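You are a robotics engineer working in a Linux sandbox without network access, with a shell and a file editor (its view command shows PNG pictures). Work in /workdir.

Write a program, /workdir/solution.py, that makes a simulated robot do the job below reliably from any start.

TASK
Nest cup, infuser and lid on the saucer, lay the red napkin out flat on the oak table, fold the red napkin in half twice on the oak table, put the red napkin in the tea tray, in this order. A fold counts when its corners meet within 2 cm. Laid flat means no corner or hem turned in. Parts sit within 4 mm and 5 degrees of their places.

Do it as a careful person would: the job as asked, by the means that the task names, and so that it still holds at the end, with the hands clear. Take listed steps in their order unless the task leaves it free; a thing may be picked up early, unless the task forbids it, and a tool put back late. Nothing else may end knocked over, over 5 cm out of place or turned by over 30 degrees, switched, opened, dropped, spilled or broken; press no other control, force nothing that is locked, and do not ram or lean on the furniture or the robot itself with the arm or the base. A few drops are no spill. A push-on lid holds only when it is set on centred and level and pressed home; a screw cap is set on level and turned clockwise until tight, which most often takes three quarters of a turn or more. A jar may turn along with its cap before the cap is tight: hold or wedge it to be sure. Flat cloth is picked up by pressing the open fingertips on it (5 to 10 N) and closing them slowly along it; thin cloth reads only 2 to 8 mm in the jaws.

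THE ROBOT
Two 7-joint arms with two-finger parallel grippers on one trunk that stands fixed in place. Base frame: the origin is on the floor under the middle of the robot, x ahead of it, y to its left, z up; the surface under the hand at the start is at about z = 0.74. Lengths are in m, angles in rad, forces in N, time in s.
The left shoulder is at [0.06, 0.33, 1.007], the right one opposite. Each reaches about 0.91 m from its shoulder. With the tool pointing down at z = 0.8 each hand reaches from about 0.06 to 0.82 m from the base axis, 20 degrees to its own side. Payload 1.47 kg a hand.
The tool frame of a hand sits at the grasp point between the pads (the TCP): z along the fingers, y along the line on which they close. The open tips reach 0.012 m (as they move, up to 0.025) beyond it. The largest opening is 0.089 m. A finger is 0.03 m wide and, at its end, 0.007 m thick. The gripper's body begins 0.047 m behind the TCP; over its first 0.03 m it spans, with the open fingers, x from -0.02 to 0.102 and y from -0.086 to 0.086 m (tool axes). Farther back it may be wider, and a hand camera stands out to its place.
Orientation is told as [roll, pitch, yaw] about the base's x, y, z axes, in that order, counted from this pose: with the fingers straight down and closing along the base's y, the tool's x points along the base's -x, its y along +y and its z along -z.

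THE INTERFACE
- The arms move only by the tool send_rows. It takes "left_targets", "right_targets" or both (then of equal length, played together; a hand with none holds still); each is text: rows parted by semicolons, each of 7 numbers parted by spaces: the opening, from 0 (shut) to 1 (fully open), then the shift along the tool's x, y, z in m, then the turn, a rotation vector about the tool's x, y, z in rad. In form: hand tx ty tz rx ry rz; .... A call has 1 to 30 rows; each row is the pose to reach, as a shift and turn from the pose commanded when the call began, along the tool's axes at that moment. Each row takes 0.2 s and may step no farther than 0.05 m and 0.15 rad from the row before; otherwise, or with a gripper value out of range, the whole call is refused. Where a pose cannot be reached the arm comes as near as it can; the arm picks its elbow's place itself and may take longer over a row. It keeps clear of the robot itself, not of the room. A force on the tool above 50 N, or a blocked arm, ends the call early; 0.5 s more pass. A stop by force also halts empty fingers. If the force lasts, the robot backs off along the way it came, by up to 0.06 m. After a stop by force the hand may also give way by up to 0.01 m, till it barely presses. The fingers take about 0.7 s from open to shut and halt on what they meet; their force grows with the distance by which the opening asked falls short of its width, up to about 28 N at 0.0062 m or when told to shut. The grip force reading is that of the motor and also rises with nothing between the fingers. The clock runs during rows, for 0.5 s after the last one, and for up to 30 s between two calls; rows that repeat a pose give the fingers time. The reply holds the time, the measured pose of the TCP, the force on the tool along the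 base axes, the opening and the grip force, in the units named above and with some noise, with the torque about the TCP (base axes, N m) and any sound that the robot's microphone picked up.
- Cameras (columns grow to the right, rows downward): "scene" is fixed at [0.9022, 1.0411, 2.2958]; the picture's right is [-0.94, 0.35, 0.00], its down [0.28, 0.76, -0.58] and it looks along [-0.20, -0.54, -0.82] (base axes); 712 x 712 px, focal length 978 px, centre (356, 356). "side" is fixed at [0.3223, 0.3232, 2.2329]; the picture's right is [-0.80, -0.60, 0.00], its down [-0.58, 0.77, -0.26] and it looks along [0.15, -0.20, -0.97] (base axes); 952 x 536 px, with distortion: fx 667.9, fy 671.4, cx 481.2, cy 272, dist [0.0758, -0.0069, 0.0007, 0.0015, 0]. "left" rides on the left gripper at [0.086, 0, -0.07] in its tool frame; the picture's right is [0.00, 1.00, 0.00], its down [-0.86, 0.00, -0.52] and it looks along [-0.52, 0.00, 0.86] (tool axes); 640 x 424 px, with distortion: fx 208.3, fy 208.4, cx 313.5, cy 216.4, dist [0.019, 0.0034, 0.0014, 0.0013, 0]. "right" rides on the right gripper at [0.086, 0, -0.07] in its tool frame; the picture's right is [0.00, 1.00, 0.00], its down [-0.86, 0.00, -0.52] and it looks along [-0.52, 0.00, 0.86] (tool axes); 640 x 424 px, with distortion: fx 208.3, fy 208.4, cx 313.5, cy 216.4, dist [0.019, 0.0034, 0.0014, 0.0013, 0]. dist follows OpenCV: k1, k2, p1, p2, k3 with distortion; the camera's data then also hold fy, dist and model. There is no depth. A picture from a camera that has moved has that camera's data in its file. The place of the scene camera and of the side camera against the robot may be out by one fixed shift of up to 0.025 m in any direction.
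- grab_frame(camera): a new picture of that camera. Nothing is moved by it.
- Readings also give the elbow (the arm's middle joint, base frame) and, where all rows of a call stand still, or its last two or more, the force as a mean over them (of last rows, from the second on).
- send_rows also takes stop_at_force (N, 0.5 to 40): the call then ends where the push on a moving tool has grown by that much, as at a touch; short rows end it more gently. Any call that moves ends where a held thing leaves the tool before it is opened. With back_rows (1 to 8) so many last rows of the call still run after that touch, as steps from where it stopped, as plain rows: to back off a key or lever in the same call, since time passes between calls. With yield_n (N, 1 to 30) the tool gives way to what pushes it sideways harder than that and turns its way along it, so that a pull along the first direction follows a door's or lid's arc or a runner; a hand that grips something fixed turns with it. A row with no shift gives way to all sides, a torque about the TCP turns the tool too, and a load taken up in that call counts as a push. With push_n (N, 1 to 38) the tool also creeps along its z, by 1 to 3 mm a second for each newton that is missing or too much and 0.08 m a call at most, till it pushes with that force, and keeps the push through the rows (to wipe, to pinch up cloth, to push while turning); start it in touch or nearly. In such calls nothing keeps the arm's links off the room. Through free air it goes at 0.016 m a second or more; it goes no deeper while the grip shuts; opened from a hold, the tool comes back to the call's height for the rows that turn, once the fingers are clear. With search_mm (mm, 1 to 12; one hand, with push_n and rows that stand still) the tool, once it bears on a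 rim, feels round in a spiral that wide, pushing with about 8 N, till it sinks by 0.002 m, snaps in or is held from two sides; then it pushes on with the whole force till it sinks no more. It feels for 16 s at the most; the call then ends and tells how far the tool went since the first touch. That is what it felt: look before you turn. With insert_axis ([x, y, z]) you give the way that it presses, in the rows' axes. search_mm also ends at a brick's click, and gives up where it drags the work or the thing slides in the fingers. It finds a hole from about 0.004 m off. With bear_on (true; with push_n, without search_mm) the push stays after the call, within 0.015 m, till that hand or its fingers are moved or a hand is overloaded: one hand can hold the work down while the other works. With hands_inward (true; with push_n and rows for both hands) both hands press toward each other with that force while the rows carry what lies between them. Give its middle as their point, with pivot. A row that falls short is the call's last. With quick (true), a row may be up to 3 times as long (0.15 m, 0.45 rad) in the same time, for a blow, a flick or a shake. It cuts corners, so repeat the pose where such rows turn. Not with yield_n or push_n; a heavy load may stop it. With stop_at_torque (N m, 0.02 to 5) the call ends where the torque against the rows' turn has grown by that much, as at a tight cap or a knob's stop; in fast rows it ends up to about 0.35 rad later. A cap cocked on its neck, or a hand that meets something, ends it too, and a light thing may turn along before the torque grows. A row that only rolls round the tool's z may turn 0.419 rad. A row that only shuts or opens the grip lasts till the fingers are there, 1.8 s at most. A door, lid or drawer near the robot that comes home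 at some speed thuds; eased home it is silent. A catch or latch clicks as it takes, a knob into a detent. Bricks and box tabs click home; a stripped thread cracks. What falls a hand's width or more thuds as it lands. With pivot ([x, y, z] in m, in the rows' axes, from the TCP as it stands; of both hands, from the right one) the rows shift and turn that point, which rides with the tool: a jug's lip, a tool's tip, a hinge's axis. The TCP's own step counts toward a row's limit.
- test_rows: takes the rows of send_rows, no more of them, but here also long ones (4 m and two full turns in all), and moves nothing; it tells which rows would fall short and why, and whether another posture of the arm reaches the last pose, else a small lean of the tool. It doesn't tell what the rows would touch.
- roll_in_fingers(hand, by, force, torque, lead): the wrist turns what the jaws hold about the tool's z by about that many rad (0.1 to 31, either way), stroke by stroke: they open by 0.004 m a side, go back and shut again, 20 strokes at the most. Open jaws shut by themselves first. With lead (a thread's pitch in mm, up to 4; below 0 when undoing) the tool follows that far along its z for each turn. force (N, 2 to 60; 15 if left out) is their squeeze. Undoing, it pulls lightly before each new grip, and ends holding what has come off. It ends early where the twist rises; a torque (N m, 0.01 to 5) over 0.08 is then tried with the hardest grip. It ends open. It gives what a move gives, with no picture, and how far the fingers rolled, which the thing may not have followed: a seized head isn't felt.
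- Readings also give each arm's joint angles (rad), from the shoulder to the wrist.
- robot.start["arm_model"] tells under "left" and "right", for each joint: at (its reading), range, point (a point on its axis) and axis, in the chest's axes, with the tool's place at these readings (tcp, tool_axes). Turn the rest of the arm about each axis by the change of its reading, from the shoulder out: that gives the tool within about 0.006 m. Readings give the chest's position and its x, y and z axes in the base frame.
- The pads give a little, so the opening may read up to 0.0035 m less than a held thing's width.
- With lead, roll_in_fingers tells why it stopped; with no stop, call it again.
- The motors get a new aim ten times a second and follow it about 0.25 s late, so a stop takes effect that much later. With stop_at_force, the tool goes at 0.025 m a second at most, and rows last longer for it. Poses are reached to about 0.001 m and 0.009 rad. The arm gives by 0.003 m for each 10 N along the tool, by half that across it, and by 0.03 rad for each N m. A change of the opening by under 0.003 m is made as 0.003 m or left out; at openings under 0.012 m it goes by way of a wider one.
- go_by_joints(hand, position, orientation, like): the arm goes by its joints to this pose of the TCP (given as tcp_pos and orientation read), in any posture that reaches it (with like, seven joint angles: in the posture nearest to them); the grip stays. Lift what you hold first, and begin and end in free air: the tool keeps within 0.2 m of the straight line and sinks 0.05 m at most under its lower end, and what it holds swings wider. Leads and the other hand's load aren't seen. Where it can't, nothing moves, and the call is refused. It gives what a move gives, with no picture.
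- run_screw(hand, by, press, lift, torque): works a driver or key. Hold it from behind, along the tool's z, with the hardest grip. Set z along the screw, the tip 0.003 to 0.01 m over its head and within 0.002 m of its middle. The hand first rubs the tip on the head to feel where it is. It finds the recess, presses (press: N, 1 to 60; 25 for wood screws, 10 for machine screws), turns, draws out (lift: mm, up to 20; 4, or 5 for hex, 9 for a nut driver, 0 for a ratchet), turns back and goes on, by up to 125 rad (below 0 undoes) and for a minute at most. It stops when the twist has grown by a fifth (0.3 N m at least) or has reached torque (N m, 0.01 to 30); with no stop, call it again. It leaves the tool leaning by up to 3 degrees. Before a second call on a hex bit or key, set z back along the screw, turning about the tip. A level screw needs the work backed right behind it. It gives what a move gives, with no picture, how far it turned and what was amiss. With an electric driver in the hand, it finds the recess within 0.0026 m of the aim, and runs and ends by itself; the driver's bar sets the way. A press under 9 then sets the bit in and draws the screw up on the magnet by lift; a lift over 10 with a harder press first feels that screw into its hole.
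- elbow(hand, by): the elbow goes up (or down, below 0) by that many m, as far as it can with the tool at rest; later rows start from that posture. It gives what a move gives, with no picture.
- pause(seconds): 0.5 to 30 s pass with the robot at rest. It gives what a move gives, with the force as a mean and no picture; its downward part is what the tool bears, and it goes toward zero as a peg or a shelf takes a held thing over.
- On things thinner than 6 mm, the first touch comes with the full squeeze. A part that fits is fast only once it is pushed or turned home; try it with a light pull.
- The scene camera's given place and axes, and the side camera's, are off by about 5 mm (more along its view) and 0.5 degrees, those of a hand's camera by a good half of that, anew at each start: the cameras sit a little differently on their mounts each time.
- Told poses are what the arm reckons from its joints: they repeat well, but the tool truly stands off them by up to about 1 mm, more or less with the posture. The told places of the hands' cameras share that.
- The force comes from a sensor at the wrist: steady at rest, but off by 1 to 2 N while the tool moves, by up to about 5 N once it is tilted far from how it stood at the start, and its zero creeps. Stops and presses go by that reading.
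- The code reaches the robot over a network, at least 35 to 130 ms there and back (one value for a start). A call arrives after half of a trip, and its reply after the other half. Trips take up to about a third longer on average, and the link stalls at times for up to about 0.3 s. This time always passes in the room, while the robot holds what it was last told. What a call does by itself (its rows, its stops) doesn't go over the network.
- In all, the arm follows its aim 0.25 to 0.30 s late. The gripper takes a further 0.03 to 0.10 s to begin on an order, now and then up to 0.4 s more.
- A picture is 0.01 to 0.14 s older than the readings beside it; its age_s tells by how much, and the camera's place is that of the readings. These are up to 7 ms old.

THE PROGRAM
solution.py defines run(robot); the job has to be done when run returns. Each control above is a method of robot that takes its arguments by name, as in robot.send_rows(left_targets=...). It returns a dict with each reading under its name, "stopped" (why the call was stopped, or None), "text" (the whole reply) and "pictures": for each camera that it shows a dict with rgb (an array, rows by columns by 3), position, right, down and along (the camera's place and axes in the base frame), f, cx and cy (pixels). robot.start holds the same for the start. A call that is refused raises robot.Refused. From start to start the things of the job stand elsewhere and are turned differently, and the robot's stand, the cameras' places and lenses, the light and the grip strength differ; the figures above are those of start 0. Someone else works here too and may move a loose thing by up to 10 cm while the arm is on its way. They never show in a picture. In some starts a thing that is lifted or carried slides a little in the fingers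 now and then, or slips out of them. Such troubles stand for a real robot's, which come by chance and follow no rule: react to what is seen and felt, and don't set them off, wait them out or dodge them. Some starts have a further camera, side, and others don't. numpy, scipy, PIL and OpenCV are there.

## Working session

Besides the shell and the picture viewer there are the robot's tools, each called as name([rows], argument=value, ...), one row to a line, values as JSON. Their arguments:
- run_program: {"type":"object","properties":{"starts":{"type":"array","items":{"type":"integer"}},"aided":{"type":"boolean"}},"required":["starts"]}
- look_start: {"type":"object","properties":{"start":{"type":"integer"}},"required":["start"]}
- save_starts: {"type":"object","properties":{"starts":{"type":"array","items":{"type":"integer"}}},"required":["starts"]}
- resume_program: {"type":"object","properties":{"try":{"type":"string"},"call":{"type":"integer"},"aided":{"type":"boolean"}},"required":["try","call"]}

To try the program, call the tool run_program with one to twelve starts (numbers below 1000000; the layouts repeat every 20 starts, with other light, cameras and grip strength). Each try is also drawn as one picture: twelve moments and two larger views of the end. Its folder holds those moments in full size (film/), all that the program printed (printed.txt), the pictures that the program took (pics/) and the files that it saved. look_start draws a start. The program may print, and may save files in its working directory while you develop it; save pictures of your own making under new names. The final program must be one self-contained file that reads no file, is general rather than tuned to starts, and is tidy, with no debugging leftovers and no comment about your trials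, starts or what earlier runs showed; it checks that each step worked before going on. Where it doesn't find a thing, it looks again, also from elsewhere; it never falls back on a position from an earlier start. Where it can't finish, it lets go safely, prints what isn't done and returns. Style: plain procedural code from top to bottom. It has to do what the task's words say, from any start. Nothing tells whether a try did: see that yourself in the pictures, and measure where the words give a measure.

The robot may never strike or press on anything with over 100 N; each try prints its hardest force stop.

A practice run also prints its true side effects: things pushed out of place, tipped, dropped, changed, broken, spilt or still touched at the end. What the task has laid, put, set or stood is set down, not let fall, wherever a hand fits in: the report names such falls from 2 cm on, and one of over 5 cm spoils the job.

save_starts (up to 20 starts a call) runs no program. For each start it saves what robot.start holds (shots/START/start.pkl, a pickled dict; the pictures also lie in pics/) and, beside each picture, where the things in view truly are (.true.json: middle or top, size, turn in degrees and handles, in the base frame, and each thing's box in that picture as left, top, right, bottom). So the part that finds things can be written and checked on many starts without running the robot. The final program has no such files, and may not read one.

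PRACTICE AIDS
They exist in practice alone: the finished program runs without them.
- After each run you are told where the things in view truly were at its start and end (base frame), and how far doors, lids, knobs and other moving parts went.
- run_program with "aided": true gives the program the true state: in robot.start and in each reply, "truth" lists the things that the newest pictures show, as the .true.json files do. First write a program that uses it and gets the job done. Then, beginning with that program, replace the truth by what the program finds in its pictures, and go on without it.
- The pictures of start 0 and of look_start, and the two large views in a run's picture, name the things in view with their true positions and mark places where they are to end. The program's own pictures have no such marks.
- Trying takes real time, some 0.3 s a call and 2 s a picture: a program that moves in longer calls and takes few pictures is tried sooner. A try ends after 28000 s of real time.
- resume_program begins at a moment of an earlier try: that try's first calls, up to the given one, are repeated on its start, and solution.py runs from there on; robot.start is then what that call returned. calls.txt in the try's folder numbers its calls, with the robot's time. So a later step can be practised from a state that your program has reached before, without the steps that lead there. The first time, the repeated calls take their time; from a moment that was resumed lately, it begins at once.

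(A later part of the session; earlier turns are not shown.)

```bash
cd /workdir && cat src/60_cloth.py src/70_fold.py
```

```text
# ---------------------------------------------------------------- handling cloth

# Balls (x, y, z in tool axes, radius) that cover a hand and its wrist.
HAND_BALLS = np.array([[0, 0, 0, 0.03], [0, 0.05, -0.07, 0.04], [0, -0.05, -0.07, 0.04], [0.075, 0, -0.075, 0.04],
                       [0, 0, -0.13, 0.06], [0, 0, -0.2, 0.06], [0, 0, -0.27, 0.08]])
HOVER = np.array([0.035, 0.0, 0.08])
PINCH = 0.4
SKIM = 0.033


def in_reach(hand, p, R, margin=0.0):
    """Whether the arm is long enough for a pose."""
    arm = p - 0.247 * R[:, 2] - at(SHOULDER[hand], 1.007)
    axial = arm @ R[:, 2]
    return np.hypot(np.sqrt(arm @ arm - axial ** 2) - 0.076, axial) < 0.635 - margin


def wrist_turn(hand, xy, yaw):
    """How far a hand with this yaw is turned from the middle of its wrist's range."""
    return wrap(yaw - np.pi - heading(xy[:2] - SHOULDER[hand]))


def balls(p, R):
    return np.c_[p + HAND_BALLS[:, :3] @ R.T, HAND_BALLS[:, 3]]


def room(a, b):
    return (np.linalg.norm(a[:, None, :3] - b[:, :3], axis=-1) - a[:, None, 3] - b[:, 3]).min()


def tea_room(p, R):
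    return room(balls(p, R), np.array([[*S['stack'], z, r] for z, r in ((0.76, 0.045), (0.80, 0.035), (0.83, 0.035))]))


def tray_room(xy):
    """How far a place is outside the tray's rim."""
    d = np.asarray(xy[:2]) - S['tray']
    over = np.abs([d @ S['tray way'], d @ (S['tray way'][::-1] * [-1, 1])]) - TRAY_SIZE / 2
    return np.linalg.norm(np.maximum(over, 0)) + min(over.max(), 0)


def tips_at(hand, tip, yaw, tilt=0.0):
    """The pose with the low edge of the shut fingertips at a place, leaning outward if the reach needs it."""
    out = unit(heading(tip[:2] - SHOULDER[hand]))
    for lean in np.arange(0, 1.3, 0.02):
        R = tool(yaw, unit(yaw) * tilt + out * lean)
        p = tip - R @ [0.014 * np.sign(tilt), 0, TIP]
        if in_reach(hand, p, R, 0.008):
            break
    return p + 0.01 * np.sin(lean) * UP, R


def fingertips(hand):
    return pos(hand) + axes(hand) @ [0.014 * np.sign(S['tilt'][hand]), 0, TIP]


def yaw_of(hand):
    R = axes(hand)
    return heading([R[1, 1] - R[0, 0], -R[0, 1] - R[1, 0]])


def lead(ways, step=0.025, **options):
    """Takes the shut fingertips through places (x, y, z, yaw). True if the hands got there with what they hold."""
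    poses = {}
    for hand, way in ways.items():
        way = np.array([[*fingertips(hand), yaw_of(hand)], *way])
        way[:, 3] = [wrist_turn(hand, w, w[3]) for w in way]
        fine = np.concatenate([np.linspace(a, b, 3)[1:] for a, b in zip(way, way[1:])])
        poses[hand] = [tips_at(hand, w[:3], w[3] + np.pi + heading(w[:2] - SHOULDER[hand]), S['tilt'][hand]) for w in fine]
    return travel(poses, step=step, **options)


def stands(hand, xy, yaw, tilt):
    """Whether a hand can put its fingertips on the table there. Its pose, or None."""
    R = tool(yaw, unit(yaw) * tilt)
    p = at(xy, TABLE) - R @ [0.014 * np.sign(tilt), 0, TIP]
    if abs(wrist_turn(hand, xy, yaw)) < 2.5 and in_reach(hand, p + 0.02 * UP, R, 0.004):
        if tea_room(p, R) > 0.01 and tea_room(p - R @ HOVER, R) > 0 and abs(tray_room(xy) + 0.006) > 0.045:
            return p, R


def pinches(hand, xy, ridge, cost=0.0, goal=None, turn=0.0):
    """The ways in which a hand can pinch up a ridge at xy, and, if given, set it down turned at goal."""
    ways = []
    for yaw in heading(ridge) + np.array([0, np.pi]):
        for tilt in (0, -0.2, -0.35, 0.2, -0.5, 0.35, -0.65):
            pose = stands(hand, xy, yaw, tilt)
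            if pose:
                twist = abs(wrist_turn(hand, xy, yaw))
                misfit = goal is not None and not (stands(hand, goal, yaw + turn, tilt) and abs(wrist_turn(hand, xy, yaw) + turn) < 3.1)
                ways.append({'cost': cost + 0.5 * abs(tilt) + 0.08 * twist + 0.6 * misfit, 'pose': pose, 'xy': xy, 'yaw': yaw, 'tilt': tilt})
    return ways


def keep_apart(left, right):
    """Whether the hands, and the arms as seen from above, keep clear of each other at two poses."""
    arms = [np.linspace(SHOULDER[hand], (p - 0.247 * R[:, 2])[:2], 12) for hand, (p, R) in zip(HANDS, (left, right))]
    return (np.linalg.norm(arms[0][:, None] - arms[1], axis=-1).min() > 0.13
            and all(room(*(balls(p - R @ back, R) for p, R in (left, right))) > 0.02 for back in (HOVER, 0 * HOVER)))


def pinch_pair(left, right):
    """The best two of the hands' pinches that keep clear of each other, or None."""
    pairs = sorted(((a, b) for a in left for b in right), key=lambda pair: pair[0]['cost'] + pair[1]['cost'])
    return next(({'left': a, 'right': b} for a, b in pairs if keep_apart(a['pose'], b['pose'])), None)


def holds(hand):
    return gap(hand) > 0.001


def hover(hand, grasp, back=HOVER):
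    """Brings the hand over a pinch, with the place in its camera's view."""
    p, R = grasp['pose']
    p = p - R @ back
    if pos(hand)[2] > 0.9:
        go(hand, *tips_at(hand, at(p, 0.91), grasp['yaw'], grasp['tilt']))
    S['tilt'][hand] = grasp['tilt']
    return move(hand, p, R=R, opening=PINCH)


def pinch(poses, opening=PINCH, push=7):
    """Presses the open fingertips on the cloth and shuts them slowly. True if every hand holds cloth."""
    rise = (tip_reach(opening) - TIP + 0.003) * UP
    travel({hand: [(p + rise + 0.03 * UP, R), (p + rise, R)] for hand, (p, R) in poses.items()}, step=0.02, opening=opening)
    play({hand: [(pos(hand), axes(hand), opening)] * 5 for hand in poses}, push_n=push)
    openings = list(np.linspace(opening, 0.1, round((opening - 0.1) / 0.06) + 1)) + [0, 0]
    play({hand: [(pos(hand), axes(hand), g) for g in openings] for hand in poses}, push_n=push)
    travel({hand: [(pos(hand) + 0.012 * UP, axes(hand))] for hand in poses}, step=0.006)
    log('   pinched', [gap(h) for h in poses])  # dbg
    return all(holds(hand) for hand in poses)


def lift_off(hands):
    """Takes the open hands up from the cloth."""
    lead({hand: [(*fingertips(hand)[:2], z, yaw_of(hand)) for z in (fingertips(hand)[2] + 0.02, max(fingertips(hand)[2] + 0.03, 0.9))]
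          for hand in hands}, step=0.04)


def unpinch(hands):
    """Opens the hands on the table under a light push, so that the fingers draw their ridges out flat again."""
    floor = lambda xy: TRAY_FLOOR if tray_room(xy) < 0 else TABLE
    lead({hand: [(*fingertips(hand)[:2], floor(fingertips(hand)) + 0.003, yaw_of(hand))] for hand in hands}, step=0.01)
    rows = {}
    for hand in hands:
        held = S['held'].pop(hand, {})
        width = held.get('opening', PINCH) + 0.08
        openings = np.r_[[0] * 4, np.linspace(0.08, width, round(width / 0.06))]
        spreads = np.clip(openings / width - 0.3, 0, 1) * 0.004 * (len(hands) == 2)
        flap, end = (held.get(key, 0) * at(unit(heading(axes(hand)[:, k])), 0) for key, k in (('flap', 1), ('end', 0)))
        rows[hand] = [(pos(hand) + flap * g * WIDEST / 2 + end * s, axes(hand), g) for g, s in zip(openings, spreads)]
        if 'kind' in held:
            S['released'].append(((fingertips(hand) + flap * 0.05)[:2], held['kind']))
    snap(hands, 'down')  # dbg
    play(rows, push_n=6)
    snap(hands, 'open')  # dbg
    lift_off(hands)


def put_down():
    """Lays whatever the hands hold on the table, drawn out, and lets go."""
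    for hand in HANDS:
        if S['opening'][hand] < 0.05 and not holds(hand):
            S['held'].pop(hand, None)
            grip([hand], PINCH)
            lift_off([hand])
            park(hand)
    hands = [hand for hand in HANDS if S['opening'][hand] < 0.05]
    if len(hands) == 1 and fingertips(hands[0])[2] > 0.85:
        lay_in_line(hands[0])
    if hands:
        unpinch(hands)


def skim(hand, goal, yaw):
    """Lowers the hand straight down and draws the cloth along the table for the last bit, which keeps its hem out."""
    lead({hand: [(*fingertips(hand)[:2], TABLE + 0.006, yaw), (*goal, TABLE + 0.005, yaw)]}, step=0.008)


def lay_in_line(hand):
    """Lets the napkin hang from one hand and lays it out at full length, toward the robot's right."""
    far, near = np.array([0.70, S['lane'] + 0.07]), np.array([0.35, S['lane'] - 0.1])
    yaw = np.pi + heading(near - SHOULDER[hand]) + np.clip(wrist_turn(hand, fingertips(hand), yaw_of(hand)), -1.5, 1.5)
    lead({hand: [(*fingertips(hand)[:2], 1.0, yaw_of(hand)), (*far, 1.17, yaw)]}, step=0.04, hold=2)
    if lead({hand: [(*(near + SKIM * unit(heading(far - near))), TABLE + 0.04, yaw)]}, step=0.03):
        skim(hand, near, yaw)
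    S['napkin'] = (far + near) / 2


def look_at_napkin():
    """Maps the whole napkin from above, with the left hand's camera."""
    park('right')
    middle, height = S.get('napkin', np.array([0.58, S['lane']])), 0.44
    for attempt in range(7):
        R = tool(np.pi, (0.22, 0))
        p = at(middle, TABLE + height) - R @ [0.086, 0, -0.07]
        while not in_reach('left', p, R):
            p[:2] -= 0.01 * unit(heading(p[:2] - SHOULDER['left']))
        go('left', p, R)
        view = map_cloth(look('left'), middle, 0.36)
        if view is None:
            middle = np.array([(0.45, 0.68)[attempt % 2], (S['edge'] - 0.2, 0.0, -0.15)[attempt // 2 % 3]])
            continue
        middle = S['napkin'] = (view['outline'].min(0) + view['outline'].max(0)) / 2
        if view['whole'] or attempt > 2:
            view['tips'] = find_tips(view)
            for xy, kind in S['released']:
                tip = min(view['tips'], key=lambda t: np.linalg.norm(t['at'] - xy), default=None)
                if tip and np.linalg.norm(tip['at'] - xy) < 0.04 and tip['match'] < TRUE_CORNER:
                    tip.update(kind=kind, known=True)
            show(view)  # dbg
            return view
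        height = 0.50
    raise Failed('the napkin is not found')


def pinch_tips(tips, grasps):
    """Pinches tips of the napkin, after a close look that they are still there."""
    aims = {}
    S['tried'] += [tip['at'] for tip in tips.values()]
    for hand, tip in tips.items():
        if not hover(hand, grasps[hand]):
            return False
        view = map_cloth(look(hand), tip['at'], 0.12)
        near = [t for t in find_tips(view) if np.linalg.norm(t['at'] - tip['at']) < 0.025] if view else []
        seen = max(near, key=lambda t: t['match'] - 10 * np.linalg.norm(t['at'] - tip['at']), default=tip)
        log('   close look', hand, len(near), (seen['at'] - tip['at']) * 1000, '%.2f %.2f' % (tip['match'], seen['match']))  # dbg
        if not near and (view is None or tip['match'] > TRUE_CORNER or sample(view, 'mask', grasps[hand]['xy'][None])[0] < 0.5):
            return False
        p, R = grasps[hand]['pose']
        aims[hand] = (p + at(seen['at'] - tip['at'], 0), R)
    S['held'] = {hand: dict(grasps[hand], kind=tip['kind']) if is_corner(tip) else grasps[hand] for hand, tip in tips.items()}
    S['released'] = []
    if not pinch(aims):
        return False
    S['tried'] = []
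    return True


def is_corner(tip):
    return tip['match'] > TRUE_CORNER or 'known' in tip


# ---------------------------------------------------------------- folding the napkin and putting it away

WIDE_PINCH = 0.85
SCOOP = 0.845
SCOOP_OUTSIDE = 0.007
SCOOP_INSET = {'left': 0.022, 'right': 0.025}
# The right hand's x and y, the turn (degrees) and the height on the way that lays the doubled napkin lengthwise.
CURVE = [(0.19, 0, 0, 0.93), (0.19, 0, 0, 0.85), (0.27, 0, 5, 0.83), (0.33, 0.02, 25, 0.81), (0.35, 0.035, 50, 0.79),
         (0.352, 0.035, 75, 0.776), (0.352, 0.03, 75, 0.746), (0.36, 0, 75, 0.745)]


def pinch_flat(view, grasps, opening):
    """Pinches the mapped napkin, after a close look that it is still there. True if every hand holds it."""
    aims = {}
    for hand, grasp in grasps.items():
        shift = shift_between(view, map_cloth(look(hand), grasp['xy'], 0.2), grasp['xy']) if hover(hand, grasp, HOVER * UP) else None
        if shift is None:
            return False
        aims[hand] = (grasp['pose'][0] + at(shift, 0), grasp['pose'][1])
    S['held'] = {hand: dict(grasp, opening=opening) for hand, grasp in grasps.items()}
    S['released'] = []
    return pinch(aims, opening)


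def first_fold(view, corners):
    """Lifts the flat napkin by the middles of two hems, so that its halves hang together, and lays it down double."""
    ends = {'left': corners[[2, 3]].mean(0), 'right': corners[[0, 1]].mean(0)}
    across = unit(heading(ends['left'] - ends['right']))
    grasps = pinch_pair(*([way for way in pinches(hand, ends[hand] - OUTWARD[hand] * 0.015 * across, across) if np.sin(way['yaw']) < 0]
                          for hand in HANDS))
    side = min(max(S['tray side'] + 0.07, 0.07), S['edge'] - 0.335)
    places = lambda steps: {hand: [(*(np.array([x, side + y]) + span * unit(np.radians(90 - turn))), z, np.radians(-90 - turn))
                                   for x, y, turn, z in steps] for hand, span in zip(HANDS, (0.302, 0))}
    if grasps and pinch_flat(view, grasps, PINCH):
        for hand in HANDS:
            S['held'][hand]['flap'] = S.get('flap', 1)
        if (lead({hand: [(*fingertips(hand)[:2], 0.92, grasp['yaw'])] for hand, grasp in grasps.items()})
                and lead(places(CURVE[:1]), hold=2) and lead(places(CURVE[1:-2]))):
            lead(places(CURVE[-2:]), step=0.008)
        S['napkin'] = np.array([0.48, side + 0.09])
    put_down()


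def end_corner(view, xy, outs):
    """Where two edges of the outline meet near xy, or None. outs are the ways that these edges face."""
    if view is None:
        return None
    local = (view['outline'] - xy) @ np.transpose(outs)
    local = local[np.abs(local).max(1) < 0.07]
    if len(local) < 40:
        return None
    tip = local[local.sum(1).argmax()]
    edges = [local[(np.abs(local[:, k] - tip[k]) < 0.015) & (np.abs(tip[1 - k] - 0.02 - local[:, 1 - k]) < 0.014), k] for k in (0, 1)]
    if min(map(len, edges)) > 10:
        return xy + np.array([np.median(edge) for edge in edges]) @ outs


def slide_finger(hands, way, start, end, **options):
    """Changes the opening so that one finger of each hand stays where it is and the other goes along way."""
    openings = np.linspace(start, end, round(abs(end - start) / 0.035) + 2)[1:]
    play({hand: [(pos(hand) + at(way, 0) * abs(g - start) * WIDEST / 2, axes(hand), g) for g in openings] for hand in hands}, **options)


def press(poses, opening, push):
    """Sets the fingertips down at their poses and pushes."""
    travel({hand: [(p + 0.03 * UP, R), (p + 0.004 * UP, R)] for hand, (p, R) in poses.items()}, step=0.02, hold=1, opening=opening)
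    play({hand: [(pos(hand), axes(hand), opening)] * 7 for hand in poses}, push_n=push)


def scoop(poses, way):
    """Presses the open fingers down astride the napkin's edge. The outer ones then push it along way against the inner ones."""
    press(poses, SCOOP, 8)
    for start, end in ((SCOOP, 0.6 * SCOOP), (0.6 * SCOOP, 0.15), (0.15, 0.0)):
        slide_finger(poses, way, start, end, push_n=8)
    travel({hand: [(pos(hand) + 0.03 * UP, axes(hand))] for hand in poses}, step=0.006)
    log('   scooped', [gap(h) for h in poses])  # dbg
    return all(holds(hand) for hand in poses)


def smooth(spots, way, yaws):
    """One finger of each hand holds the layers down at its spot while the other strokes them along way."""
    poses = {hand: tips_at(hand, at(xy, TABLE + 0.003), yaws[hand]) for hand, xy in spots.items()}
    travel({hand: [(p + 0.05 * UP, R)] for hand, (p, R) in poses.items()}, opening=0.1)
    press(poses, 0.1, 5)
    slide_finger(poses, way, 0.1, 0.9, push_n=5)
    travel({hand: [(pos(hand) + 0.06 * UP, axes(hand))] for hand in poses}, step=0.015)


def second_fold(view):
    """Scoops up both layers at the strip's near end with both hands and turns them over onto its far end."""
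    middle, along, size = oblong(view)
    along = along * np.sign(along[0])
    across = along[::-1] * [-1, 1]
    corner = lambda hand, end: middle + end * size[0] / 2 * along + OUTWARD[hand] * size[1] / 2 * across
    find = lambda hand, end, seen: end_corner(seen, corner(hand, end), [end * along, OUTWARD[hand] * across])
    yaws = {hand: heading(-OUTWARD[hand] * across) for hand in HANDS}
    turned = {hand: tool(yaws[hand], 0.0014 / (SCOOP * WIDEST) * along) for hand in HANDS}
    depth = SCOOP * WIDEST - SCOOP_OUTSIDE
    spot = lambda hand, xy: xy - OUTWARD[hand] * SCOOP_INSET[hand] * across + (depth - SCOOP * WIDEST / 2) * along
    S['tilt'] = {hand: 0.0 for hand in HANDS}
    S['frame'] = middle, along, across  # dbg
    for hand in HANDS:
        go(hand, at(spot(hand, corner(hand, -1)) + OUTWARD[hand] * 0.06 * across, 0.93), turned[hand])
    travel({hand: [(at(spot(hand, corner(hand, -1)), TABLE + 0.105), turned[hand])] for hand in HANDS}, opening=SCOOP)
    near = {}
    for hand in HANDS:
        close = map_cloth(look(hand), corner(hand, -1), 0.2)
        near[hand] = find(hand, -1, close)
        if near[hand] is None or shift_between(view, close, spot(hand, near[hand])) is None:
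            return
    note('start', near)  # dbg
    caught = scoop({hand: (at(spot(hand, near[hand]), TABLE) - turned[hand] @ [0, 0, tip_reach(SCOOP)], turned[hand]) for hand in HANDS}, along)
    note('pinch'); snap(HANDS[:1], 'up')  # dbg
    close = map_cloth(look('left'), near['left'], 0.2)
    behind = near['left'] + np.array([(s, -t) for s in (0.025, 0.035, 0.045) for t in (0.018, 0.023, 0.028)]) @ [along, across]
    log('   behind', close and sample(close, 'mask', behind).mean(), close and sample(close, 'seen', behind).mean())  # dbg
    if not caught or close and sample(close, 'mask', behind).mean() > 0.3:
        travel({hand: [(pos(hand) - 0.027 * UP, axes(hand))] for hand in HANDS}, step=0.01)
        slide_finger(HANDS, -along, 0.0, SCOOP + 0.1, push_n=5)
        note('back')  # dbg
        return lift_off(HANDS)
    starts = {hand: fingertips(hand)[:2] for hand in HANDS}
    radius = SIDE / 2 - depth
    arc = lambda angle: (radius + (radius - 0.004) * np.sin(angle), 0.012 + (radius - 0.02) * np.cos(angle))
    places = lambda steps: {hand: [(*(starts[hand] + s * along), TABLE + z, yaws[hand]) for s, z in steps] for hand in HANDS}
    if not lead(places([arc(-0.9), arc(-0.5), arc(0.0), arc(0.35)]), step=0.02):
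        return put_down()
    far = {hand: find(hand, 1, map_cloth(look(hand), corner(hand, 1), 0.14)) for hand in HANDS}
    note('top', far)  # dbg
    far = {hand: corner(hand, 1) if far[hand] is None else far[hand] for hand in HANDS}
    turn = wrap(heading(far['left'] - far['right']) - heading(near['left'] - near['right']))
    along, across = unit(heading(along) + turn), unit(heading(across) + turn)
    goal = far['left'] - (SCOOP_INSET['left'] + 0.003) * across - (depth + 0.008) * along
    span = starts['right'] - starts['left']
    goals = {'left': goal, 'right': goal + np.linalg.norm(span) * unit(heading(span) + turn)}
    places = lambda steps: {hand: [(*(goals[hand] + (s - 2 * radius) * along), TABLE + z, yaws[hand] + turn) for s, z in steps] for hand in HANDS}
    lead(places([arc(0.8), arc(1.1), arc(1.4)]), step=0.015)
    lead(places([(2 * radius, 0.008)]), step=0.008)
    note('down')  # dbg
    slide_finger(HANDS, along, 0.0, 0.6)
    lead({hand: [(*(fingertips(hand)[:2] + 0.03 * along), TABLE + 0.025, yaws[hand] + turn)] for hand in HANDS}, step=0.008)
    note('nudge'); snap(HANDS[:1], 'nudge')  # dbg
    travel({hand: [(pos(hand) + 0.04 * UP, axes(hand))] for hand in HANDS})
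    for s in (-0.028, 0.01):
        smooth({hand: goals[hand] + s * along for hand in HANDS}, along, {hand: yaws[hand] + turn for hand in HANDS})
        note('smooth'); snap(HANDS, 'smooth')  # dbg
    lift_off(HANDS)
    S['napkin'], S['fold way'] = far['left'] - SIDE / 4 * (along + across), -along


def carry_to_tray(view):
    """Lifts the folded napkin by all four layers at its last fold and lays it in the free part of the tray."""
    middle, along, size = oblong(view)
    outward = max((unit(heading(along) + k * np.pi / 2) for k in range(4)), key=lambda way: way @ S['fold way'])
    inset = S.get('inset', 0.042)
    spot = middle + (size[0 if abs(outward @ along) > 0.7 else 1] / 2 - inset) * outward
    free = -S['tray way'] * np.sign((S['stack'] - S['tray']) @ S['tray way'])
    ways = []
    for hand in HANDS:
        for way in (unit(heading(free) + k * np.pi / 2) for k in range(4)):
            for place in (S['tray'] + d * free for d in (0.07, 0.04, 0.10)):
                turn = wrap(heading(way) - heading(outward))
                ways += [dict(grasp, hand=hand, way=way, place=place, turn=turn)
                         for grasp in pinches(hand, spot, outward[::-1] * [-1, 1], 0.05 * abs(turn), place + 0.02 * way, turn)]
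    grasp = min(ways, key=lambda way: way['cost'])
    hand, way, place, yaw = grasp['hand'], grasp['way'], grasp['place'], grasp['yaw'] + grasp['turn']
    log('   carry', hand, way, place, round(grasp['cost'], 2), grasp['yaw'], grasp['tilt'], grasp['turn'])  # dbg
    park('left' if hand == 'right' else 'right')
    grasp['flap'] = np.sign(outward @ grasp['pose'][1][:2, 1])
    places = lambda *steps: {hand: [(*(place + s * way), TRAY_FLOOR + z, yaw) for s, z in steps]}
    if pinch_flat(view, {hand: grasp}, S.get('op', WIDE_PINCH)):
        snap([hand], 'pinch')  # dbg
        if lead({hand: [(*spot, 1.0, grasp['yaw'])]}) and lead(places((-0.11, 0.25), (-0.11, 0.13)), hold=2):
            log('hang', pairs(tc()))  # dbg
            if lead(places((-0.10, 0.10), (-0.06, 0.075), (-0.01, 0.036))):
                lead(places((-0.01, 0.008), (0.015, 0.007)), step=0.008)
        S['napkin'] = place
    put_down()
```

```bash
cd /workdir && cat src/35_see_cloth.py src/50_survey.py src/65_flatten.py
```

```text
# ---------------------------------------------------------------- seeing the napkin

RES = 0.001
PERIOD = 0.0298
SLIVER = 0.0035
TRUE_CORNER = 0.8


def disc(radius):
    n = 2 * int(round(radius / RES)) + 1
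    return cv2.getStructuringElement(cv2.MORPH_ELLIPSE, (n, n))


def local_mean(values, where, width):
    small = lambda image: cv2.GaussianBlur(cv2.resize(np.float32(image), None, fx=0.125, fy=0.125, interpolation=cv2.INTER_AREA), (0, 0), width / RES / 8)
    mean = (small(values * where) + 1e-4 * np.median(values[where])) / (small(where) + 1e-4)
    return cv2.resize(mean, values.shape[::-1])


def map_cloth(pic, middle, reach, z=TABLE + 0.001):
    """A map of the table round middle with the napkin's outline, or None if the napkin is not there."""
    n = int(2 * reach / RES) // 8 * 8
    corner = np.asarray(middle[:2]) - reach
    free = np.zeros(pic['rgb'].shape[:2], np.uint8)
    free[2:int(pic['cy']) + 28, 2:-2] = 1
    seen = topview(pic, corner, (n, n), RES, z, free) > 0
    top = cv2.GaussianBlur(topview(pic, corner, (n, n), RES, z).astype(np.float32), (0, 0), 1) + 8
    redness, yellowness = np.log(top[..., 0] / top[..., 1]), np.log(top[..., 1] / top[..., 2])
    table = seen & (corner[1] + RES * np.arange(n) < S['edge'] + 0.004)
    if table.sum() < 5000:
        return None
    dye = redness - yellowness
    plain, strongest = np.percentile(dye[table], [10, 99.7])
    red = cv2.morphologyEx(np.uint8(table & (dye > plain + np.clip(0.65 * (strongest - plain), 0.42, 0.65))), cv2.MORPH_OPEN, disc(0.002))
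    count, label, stats, _ = cv2.connectedComponentsWithStats(cv2.dilate(red, disc(0.02)))
    if red.sum() < 300:
        return None
    red &= label == 1 + stats[1:, cv2.CC_STAT_AREA].argmax()
    away = cv2.distanceTransform(1 - red, cv2.DIST_L2, 3) * RES
    core = cv2.morphologyEx(red, cv2.MORPH_CLOSE, disc(0.012)) > 0
    ring, pale = table & (away > 0.03) & (away < 0.08), core & (away > 0.003)
    if ring.sum() < 300 or pale.sum() < 100:
        return None
    low, high = local_mean(yellowness, pale, 0.05), local_mean(yellowness, ring, 0.03)
    cover = np.clip(np.maximum((high - yellowness) / np.maximum(high - low, 0.08),
                               (dye - local_mean(dye, ring, 0.03)) / 1.0), 0, 1) * table * (away < 0.032)
    mask = cv2.morphologyEx(np.uint8((cover > 0.5) | (cv2.erode(np.uint8(core), disc(0.003)) > 0)), cv2.MORPH_OPEN, disc(0.002))
    outline = max(cv2.findContours(mask, cv2.RETR_EXTERNAL, cv2.CHAIN_APPROX_NONE)[0], key=cv2.contourArea)
    mask = cv2.drawContours(mask * 0, [outline], 0, 1, -1)
    outline = corner + RES * outline[:, 0, ::-1]
    if np.sum(outline[:, 0] * np.roll(outline[:, 1], -1) - outline[:, 1] * np.roll(outline[:, 0], -1)) < 0:
        outline = outline[::-1]
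    return {'corner': corner, 'mask': np.float32(mask), 'seen': np.float32(seen), 'outline': outline, 'red': np.clip(redness, -1, 1.5),
            'area': mask.sum() * RES ** 2, 'middle': corner + RES * np.argwhere(mask).mean(0),
            'whole': bool(seen[cv2.dilate(mask, disc(0.006)) > 0].all()), 'top': top}


def sample(view, layer, pts):
    ij = np.float32((pts - view['corner']) / RES).reshape(-1, pts.shape[-2], 2)
    return cv2.remap(view[layer], ij[..., 1], ij[..., 0], cv2.INTER_LINEAR).reshape(pts.shape[:-1])


def fit_corner(view, tip, inward):
    """Fits a corner of the napkin, hems and checks, near a tip of the outline: place, way in, kind and match."""
    steps = np.arange(0.0015, 0.046, 0.003)
    u, v = (g.ravel() for g in np.meshgrid(steps, steps))
    weight = np.exp(-(u + v) / 0.05)
    stripe = lambda t: np.tanh(2 * np.sin(2 * np.pi * (t - SLIVER) / PERIOD))
    patterns = np.array([(a * stripe(u) + 1.6) * (b * stripe(v) + 1.6) for a, b in ((1, 1), (1, -1), (-1, -1), (-1, 1))])
    patterns -= np.average(patterns, 1, weight)[:, None]
    patterns *= weight / np.sqrt((patterns ** 2) @ weight)[:, None]
    rim = np.arange(0.004, 0.036, 0.004)
    inner = np.array([np.r_[rim, rim * 0 + 0.0035], np.r_[rim * 0 + 0.0035, rim]])
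    outer = np.array([np.r_[rim - 0.004, rim * 0 - 0.004, -0.003], np.r_[rim * 0 - 0.004, rim - 0.004, -0.003]])
    shifts = np.stack(np.meshgrid(*[np.arange(-0.0075, 0.008, 0.0015)] * 2), -1).reshape(-1, 1, 2)
    best = {'match': -1}
    for way in heading(inward) + np.radians(np.arange(-24, 25, 4)):
        hems = np.array([unit(way - np.pi / 4), unit(way + np.pi / 4)])
        red = sample(view, 'red', tip + shifts + np.c_[u, v] @ hems)
        red -= np.average(red, 1, weight)[:, None]
        likeness = red @ patterns.T / np.sqrt((red ** 2) @ weight + 1e-3)[:, None]
        shape = sample(view, 'mask', tip + shifts + inner.T @ hems).mean(1) - sample(view, 'mask', tip + shifts + outer.T @ hems).mean(1)
        match = likeness * np.clip(shape, 0, 1)[:, None]
        i, kind = np.unravel_index(match.argmax(), match.shape)
        if match[i, kind] > best['match']:
            best = {'at': tip + shifts[i, 0], 'in': unit(way), 'kind': int(kind), 'match': float(match[i, kind])}
    return best


def weave(view, xy):
    """The direction of the checks round a place, up to quarter turns."""
    steps = np.arange(-0.021, 0.022, 0.002)
    pts = xy + np.stack(np.meshgrid(steps, steps, indexing='ij'), -1)
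    gx, gy = np.gradient(sample(view, 'red', pts))
    slope = (gx + 1j * gy) * cv2.erode(sample(view, 'mask', pts), np.ones((5, 5)))
    return np.angle((slope ** 4 / (np.abs(slope) ** 2 + 1e-6)).sum()) / 4


def find_tips(view):
    """The tips of the outline. A tip's match is high where it is a true corner that lies flat."""
    outline = view['outline']
    length = np.r_[0, np.cumsum(np.linalg.norm(np.diff(outline, axis=0, append=outline[:1]), axis=1))]
    along = np.arange(0, length[-1], 0.002)
    pts = np.stack([np.interp(along, length[:-1], outline[:, k], period=length[-1]) for k in (0, 1)], -1)
    ahead, behind = (sum(np.roll(pts, -side * k, 0) - pts for k in range(4, 16)) for side in (1, -1))
    angle = (heading(behind.T) - heading(ahead.T)) % (2 * np.pi)
    tips = []
    for i in np.argsort(angle):
        if angle[i] > 2.4 or len(tips) > 11:
            break
        near = np.arange(i - 8, i + 9) % len(pts)
        if angle[i] <= angle[near].min() and sample(view, 'seen', pts[i] + 0.006 * unit(np.arange(6)).T).min() > 0.5:
            inward = unit(heading(ahead[i]) + angle[i] / 2)
            tip = fit_corner(view, pts[i], inward)
            if tip['match'] < TRUE_CORNER:
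                tip.update({'at': pts[i], 'in': inward})
            if all(np.linalg.norm(tip['at'] - other['at']) > 0.012 for other in tips):
                tips.append(dict(tip, angle=angle[i], weave=weave(view, pts[i] + 0.03 * inward)))
    return tips



def oblong(view):
    """The least rectangle round the napkin: its middle, the way of its long side, and its size."""
    middle, size, angle = cv2.minAreaRect(np.float32(view['outline']))
    return np.array(middle), unit(np.radians(angle) + (size[0] < size[1]) * np.pi / 2), np.sort(size)[::-1]


def shift_between(view, close, xy):
    """How far a close map shows the checks round xy from where an earlier map has them. None if the napkin has moved."""
    if close is None:
        return None
    grid = lambda reach, step: np.stack(np.meshgrid(*[np.arange(-reach, reach + step / 2, step)] * 2), -1).reshape(-1, 2)
    patch = xy + grid(0.05, 0.0025)
    patch = patch[(sample(view, 'mask', patch) > 0.5) & (sample(close, 'seen', patch) > 0.5)]
    shifts = grid(0.009, 0.001)
    if len(patch) < 100:
        return None
    likeness = np.corrcoef(sample(view, 'red', patch), sample(close, 'red', patch + shifts[:, None]))[0, 1:]
    shift = shifts[np.nan_to_num(likeness).argmax()]
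    around = xy + grid(0.18, 0.004)
    around = around[sample(close, 'seen', around + shift) > 0.5]
    before, now = sample(view, 'mask', around), sample(close, 'mask', around + shift)
    log('   shift', shift * 1000, 'likeness %.2f overlap %.2f' % (likeness.max(), np.minimum(before, now).sum() / np.maximum(before, now).sum()))  # dbg
    if likeness.max() > 0.6 and np.minimum(before, now).sum() > 0.85 * np.maximum(before, now).sum():
        return shift
# ---------------------------------------------------------------- looking round

PARK = {'left': np.array([0.42, 0.46, 1.10]), 'right': np.array([0.45, -0.36, 1.10])}
TRAY_VIEWS = [(0.58, -0.25, 1.10), (0.60, -0.08, 1.06), (0.60, -0.42, 1.06), (0.45, -0.25, 1.06)]


def go(hand, p, R):
    """Goes to a pose through free air, by the joints if it is far or turned much."""
    turn = Rotation.from_matrix(axes(hand).T @ R).magnitude()
    if (turn > 0.8 or np.linalg.norm(p - pos(hand)) > 0.25) and min(p[2], pos(hand)[2]) > 0.9 and jump(hand, p, R):
        return True
    return move(hand, p, R=R)


def park(hand):
    if pos(hand)[2] < 0.95:
        move(hand, at(pos(hand), 0.96))
    jump(hand, PARK[hand], tool()) or move(hand, PARK[hand], R=tool())


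def calibrate(hand, poses):
    """Measures where the hand's camera truly sits, from its own fingertips in front of the light table."""
    brightest = 0
    for p, R in poses:
        go(hand, p, R)
        pic = look(hand)
        brightest = np.maximum(brightest, pic['rgb'])
        shift = camera_shift(dict(pic, rgb=brightest), pos(hand), axes(hand))
        log('shift', hand, shift)  # dbg
        if shift is not None:
            S['shift'][hand] = shift
            return


def survey():
    """Finds the tray and the free strip of table beside it."""
    grip(HANDS, 1.0)
    if pos('right')[1] < -0.4:
        move('right', PARK['right'])
    park('left')
    calibrate('right', [(np.array([x, y, 0.98]), tool(np.pi / 2)) for x, y in ((0.58, 0.02), (0.62, 0.04), (0.55, 0.0))])
    for view in TRAY_VIEWS:
        go('right', np.array(view), tool())
        middle, angle, score = find_tray(look('right'))
        if score > 0.5:
            break
    else:
        raise Failed('the tea tray is not found')
    S['tray'], S['tray way'] = middle, unit(angle)
    for x, y in ((0.60, 0.36), (0.62, 0.48), (0.58, 0.28)):
        go('left', np.array([x, y, 1.08]), tool())
        S['edge'] = find_left_edge(look('left'))
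        if S['edge']:
            break
    else:
        raise Failed("the table's edge is not found")
    calibrate('left', [(np.array([x, S['edge'] - dy, 0.91]), tool()) for x, dy in ((0.52, 0.2), (0.6, 0.19), (0.55, 0.23))])
    park('left')
    log('tray', middle, np.degrees(angle), score, 'edge', S['edge'])  # dbg

# ---------------------------------------------------------------- laying the napkin flat

NEAR_HEM = 0.30
INSET, FLAP = 0.013, 0.034
OUTWARD = {'left': 1, 'right': -1}
# Strokes (x, z) of the hands. Drawn over the table's near edge, a hem that is turned under comes out again.
OVER_THE_EDGE = [(0.19, 1.08), (0.19, 0.94), (0.30, 0.91), (0.50, 0.795)]
TOWARD_THE_ROBOT = [(0.71, 1.08), (0.70, 1.04), (0.62, 1.005), (0.43, 0.80)]


def choose_lane():
    """y of the middle of the free strip of table on which the napkin is worked."""
    way = S['tray way']
    sides = np.linspace(-0.5, 0.5, 21)
    tray = np.array([S['tray'] + a * TRAY_SIZE[0] * way + b * TRAY_SIZE[1] * np.array([-way[1], way[0]]) for a in sides for b in sides])
    S['tray side'] = tray[tray[:, 0] < 0.72, 1].max()
    S['lane'] = min(max(0.1, S['tray side'] + 0.25), (S['tray side'] + S['edge']) / 2)


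def flat_corners(view):
    """The napkin's corners (near right, far right, far left, near left) if it lies flat, else None."""
    tips = sorted(view['tips'], key=lambda t: -t['match'])[:4]
    if len(tips) < 4 or tips[3]['match'] < 0.65:
        return None
    tips.sort(key=lambda t: heading(t['at'] - view['middle']))
    corners = np.array([t['at'] for t in tips])
    sides = np.roll(corners, -1, 0) - corners
    lengths = np.linalg.norm(sides, axis=1)
    out = np.max([(view['outline'] - c) @ [s[1], -s[0]] / n for c, s, n in zip(corners, sides, lengths)], axis=0)
    log('   flat?', lengths, 'area %.4f' % view['area'], 'out %.4f %.4f' % (out.min(), out.max()), [round(t['match'], 2) for t in tips])  # dbg
    if lengths.min() > SIDE - 0.011 and out.min() > -0.011 and view['area'] > 0.975 * SIDE ** 2 and min(t['match'] for t in tips) > 0.75:
        return corners


def tip_worth(tip):
    failures = sum(np.linalg.norm(tip['at'] - xy) < 0.02 for xy in S['tried'])
    return tip['match'] + is_corner(tip) + 0.3 * max(0.0, 1.9 - tip['angle']) - 0.8 * failures


def neighbours(a, b):
    """Whether two tips are true corners with one hem between them: their checks then differ."""
    return is_corner(a) and is_corner(b) and (a['kind'] - b['kind']) % 2 == 1


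def tip_pinches(hand, tip, toward, goal=None, then=None):
    """The ways to pinch a tip. The cloth rises best along its weave; the ridge should point toward the other hand."""
    if tip['match'] > TRUE_CORNER:
        u, v = sorted((unit(heading(tip['in']) + s * np.pi / 4) for s in (-1, 1)), key=lambda hem: -(hem @ toward))
        options = [(INSET * u + FLAP * v, u, -v, 0.0, INSET), (FLAP * u + INSET * v, v, -u, 0.6, FLAP + 0.017)]
    else:
        u = unit(heading(tip['in']) + np.clip(wrap(heading(toward) - heading(tip['in'])), -0.8, 0.8))
        options = [(0.028 * tip['in'], unit(tip['weave'] + k * np.pi / 2), -tip['in'], 0.2, 0.035) for k in (0, 1)]
        options += [(0.026 * tip['in'], tip['in'], np.zeros(2), 0.0 if tip['angle'] < 1.1 else 0.5, 0.03)]
    turn = 0.0 if then is None else wrap(heading(then) - heading(u))
    return [dict(way, turn=turn, inset=inset, flap=np.sign(flap @ way['pose'][1][:2, 1]), end=np.sign(-offset @ way['pose'][1][:2, 0]))
            for offset, ridge, flap, cost, inset in options for way in pinches(hand, tip['at'] + offset, ridge, cost, goal, turn)]


def stroke_of(view, left, right):
    """The way along x in which the hands lead the napkin with its face up, and the x at which they end."""
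    across = left['at'] - right['at']
    if (view['middle'] - right['at']) @ [across[1], -across[0]] > 0:
        return -1, NEAR_HEM + 0.035
    return 1, NEAR_HEM + SIDE - 0.045


def choose_tips(view):
    """The two tips that are best to lift the napkin by, and the pinches for them (None if out of reach)."""
    options = []
    heap = view['area'] < 0.8 * SIDE ** 2
    tips = sorted(view['tips'], key=tip_worth)[-6:]
    for a in tips:
        for b in tips:
            apart = a['at'] - b['at']
            diagonal = heap and is_corner(a) and is_corner(b) and not neighbours(a, b)
            if (0.12 if heap else 0.24) < np.linalg.norm(apart) < SIDE + 0.012 and apart[1] > -0.3 * abs(apart[0]) and not diagonal:
                way, end = stroke_of(view, a, b)
                grasps = pinch_pair(*(tip_pinches(hand, tip, -side * apart, np.array([end, S['lane'] + side * 0.15]), [0, -side])
                                      for hand, tip, side in (('left', a, 1), ('right', b, -1))))
                worth = tip_worth(a) + tip_worth(b) + min(np.linalg.norm(apart), 0.3)
                if heap:
                    worth += neighbours(a, b) * (3 if grasps else 1) + 0.5 * apart[1]
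                else:
                    worth += 3 * way - 2.5 * (apart[1] > abs(apart[0])) * S['unturned']
                if grasps:
                    worth += 0.6 - 0.5 * (grasps['left']['cost'] + grasps['right']['cost'])
                if grasps or (view['area'] < 0.45 * SIDE ** 2 and b['at'][0] > 0.5):
                    options.append((worth, a, b, grasps))
    if not options:
        return None, tips[-1], None
    left, right, grasps = max(options, key=lambda option: option[0])[1:]
    apart = left['at'] - right['at']
    S['unturned'] = not heap and apart[1] > abs(apart[0])
    return left, right, grasps


def drag(tip):
    """The left hand draws the napkin by a tip to where the right hand reaches it."""
    goal = np.array([0.38, S['lane'] - 0.11])
    ways = [way for side in (-1, 1) for way in tip_pinches('left', tip, unit(heading(tip['in']) + side * 0.7))]
    grasp = min(ways, key=lambda way: way['cost'], default=None)
    if grasp is None:
        raise Failed('the napkin is out of reach')
    if pinch_tips({'left': tip}, {'left': grasp}):
        start = fingertips('left')[:2]
        if np.linalg.norm(start - goal) > 0.2:
            turn = wrap(heading(start - goal) - heading(tip['in']))
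            yaw = np.pi + heading(goal - SHOULDER['left']) + np.clip(wrist_turn('left', goal, grasp['yaw']) + turn, -2.4, 2.4)
            lead({'left': [(*start, TABLE + 0.05, grasp['yaw']), (*(goal + SKIM * unit(heading(start - goal))), TABLE + 0.04, yaw)]})
            skim('left', goal, yaw)
            S['napkin'] = goal + [0.14, 0.11]
        else:
            lay_in_line('left')
    put_down()


def spread_and_lay(view, left, right, grasps):
    """Lifts the napkin by two tips, draws them apart and lays it down in one long stroke."""
    if not pinch_tips({'left': left, 'right': right}, grasps):
        return put_down()
    way, end = stroke_of(view, left, right)
    yaws = {}
    for hand, grasp in grasps.items():
        spot = np.array([0.5, S['lane'] + OUTWARD[hand] * 0.15])
        yaws[hand] = np.pi + heading(spot - SHOULDER[hand]) + np.clip(wrist_turn(hand, spot, grasp['yaw']) + grasp['turn'], -2.5, 2.5)
    places = lambda half, *steps: {hand: [(x, S['lane'] + OUTWARD[hand] * half, z, yaws[hand]) for x, z in steps] for hand in HANDS}
    half = np.linalg.norm(fingertips('left') - fingertips('right')) / 2
    full = (SIDE - grasps['left']['inset'] - grasps['right']['inset']) / 2 - 0.001
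    if half > full - 0.006 or (neighbours(left, right) and view['area'] < 0.8 * SIDE ** 2):
        half = full = max(full, min(half, 0.152))
    log('   lay', 'way', way, 'half %.3f' % half, [(round(wrap(g['yaw']), 1), g['tilt'], round(g['turn'], 1), round(g['inset'], 3)) for g in grasps.values()])  # dbg
    if not (lead({hand: [(*fingertips(hand)[:2], 0.9, grasps[hand]['yaw'])] for hand in HANDS}, step=0.04)
            and lead(places(half, (0.44, 1.09)), step=0.04)):
        return put_down()
    if half < full:
        half = full if lead(places(full, (0.44, 1.09)), step=0.002, stop_at_force=2) else (fingertips('left') - fingertips('right'))[1] / 2 - 0.005
        log('   taut %.3f' % (2 * half), gap('left'), gap('right'))  # dbg
    stroke = OVER_THE_EDGE if way > 0 else TOWARD_THE_ROBOT
    if all(holds(hand) for hand in HANDS) and lead(places(half, (0.44, 1.09), stroke[0]), step=0.03, hold=3):
        snap(HANDS, 'hang')  # dbg
        if lead(places(half, *stroke[1:], (end - way * 0.03, TABLE + 0.036))):
            lead(places(half, (end - way * SKIM, TABLE + 0.005), (end, TABLE + 0.004)), step=0.008)
    S['napkin'] = np.array([0.48, S['lane']])
    put_down()


def lay_flat():
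    """Lifts and lays the napkin till it lies flat. Its corners."""
    for _ in range(S.get('rounds', 14)):
        view = look_at_napkin()
        corners = flat_corners(view)
        if corners is not None:
            return corners
        left, right, grasps = choose_tips(view)
        log('pair' if grasps else 'drag', *[(t['at'], round(t['match'], 2), int(t['kind'])) for t in (left, right) if t])  # dbg
        if grasps:
            spread_and_lay(view, left, right, grasps)
        else:
            drag(right)
    raise Failed('the napkin does not lie flat')
```

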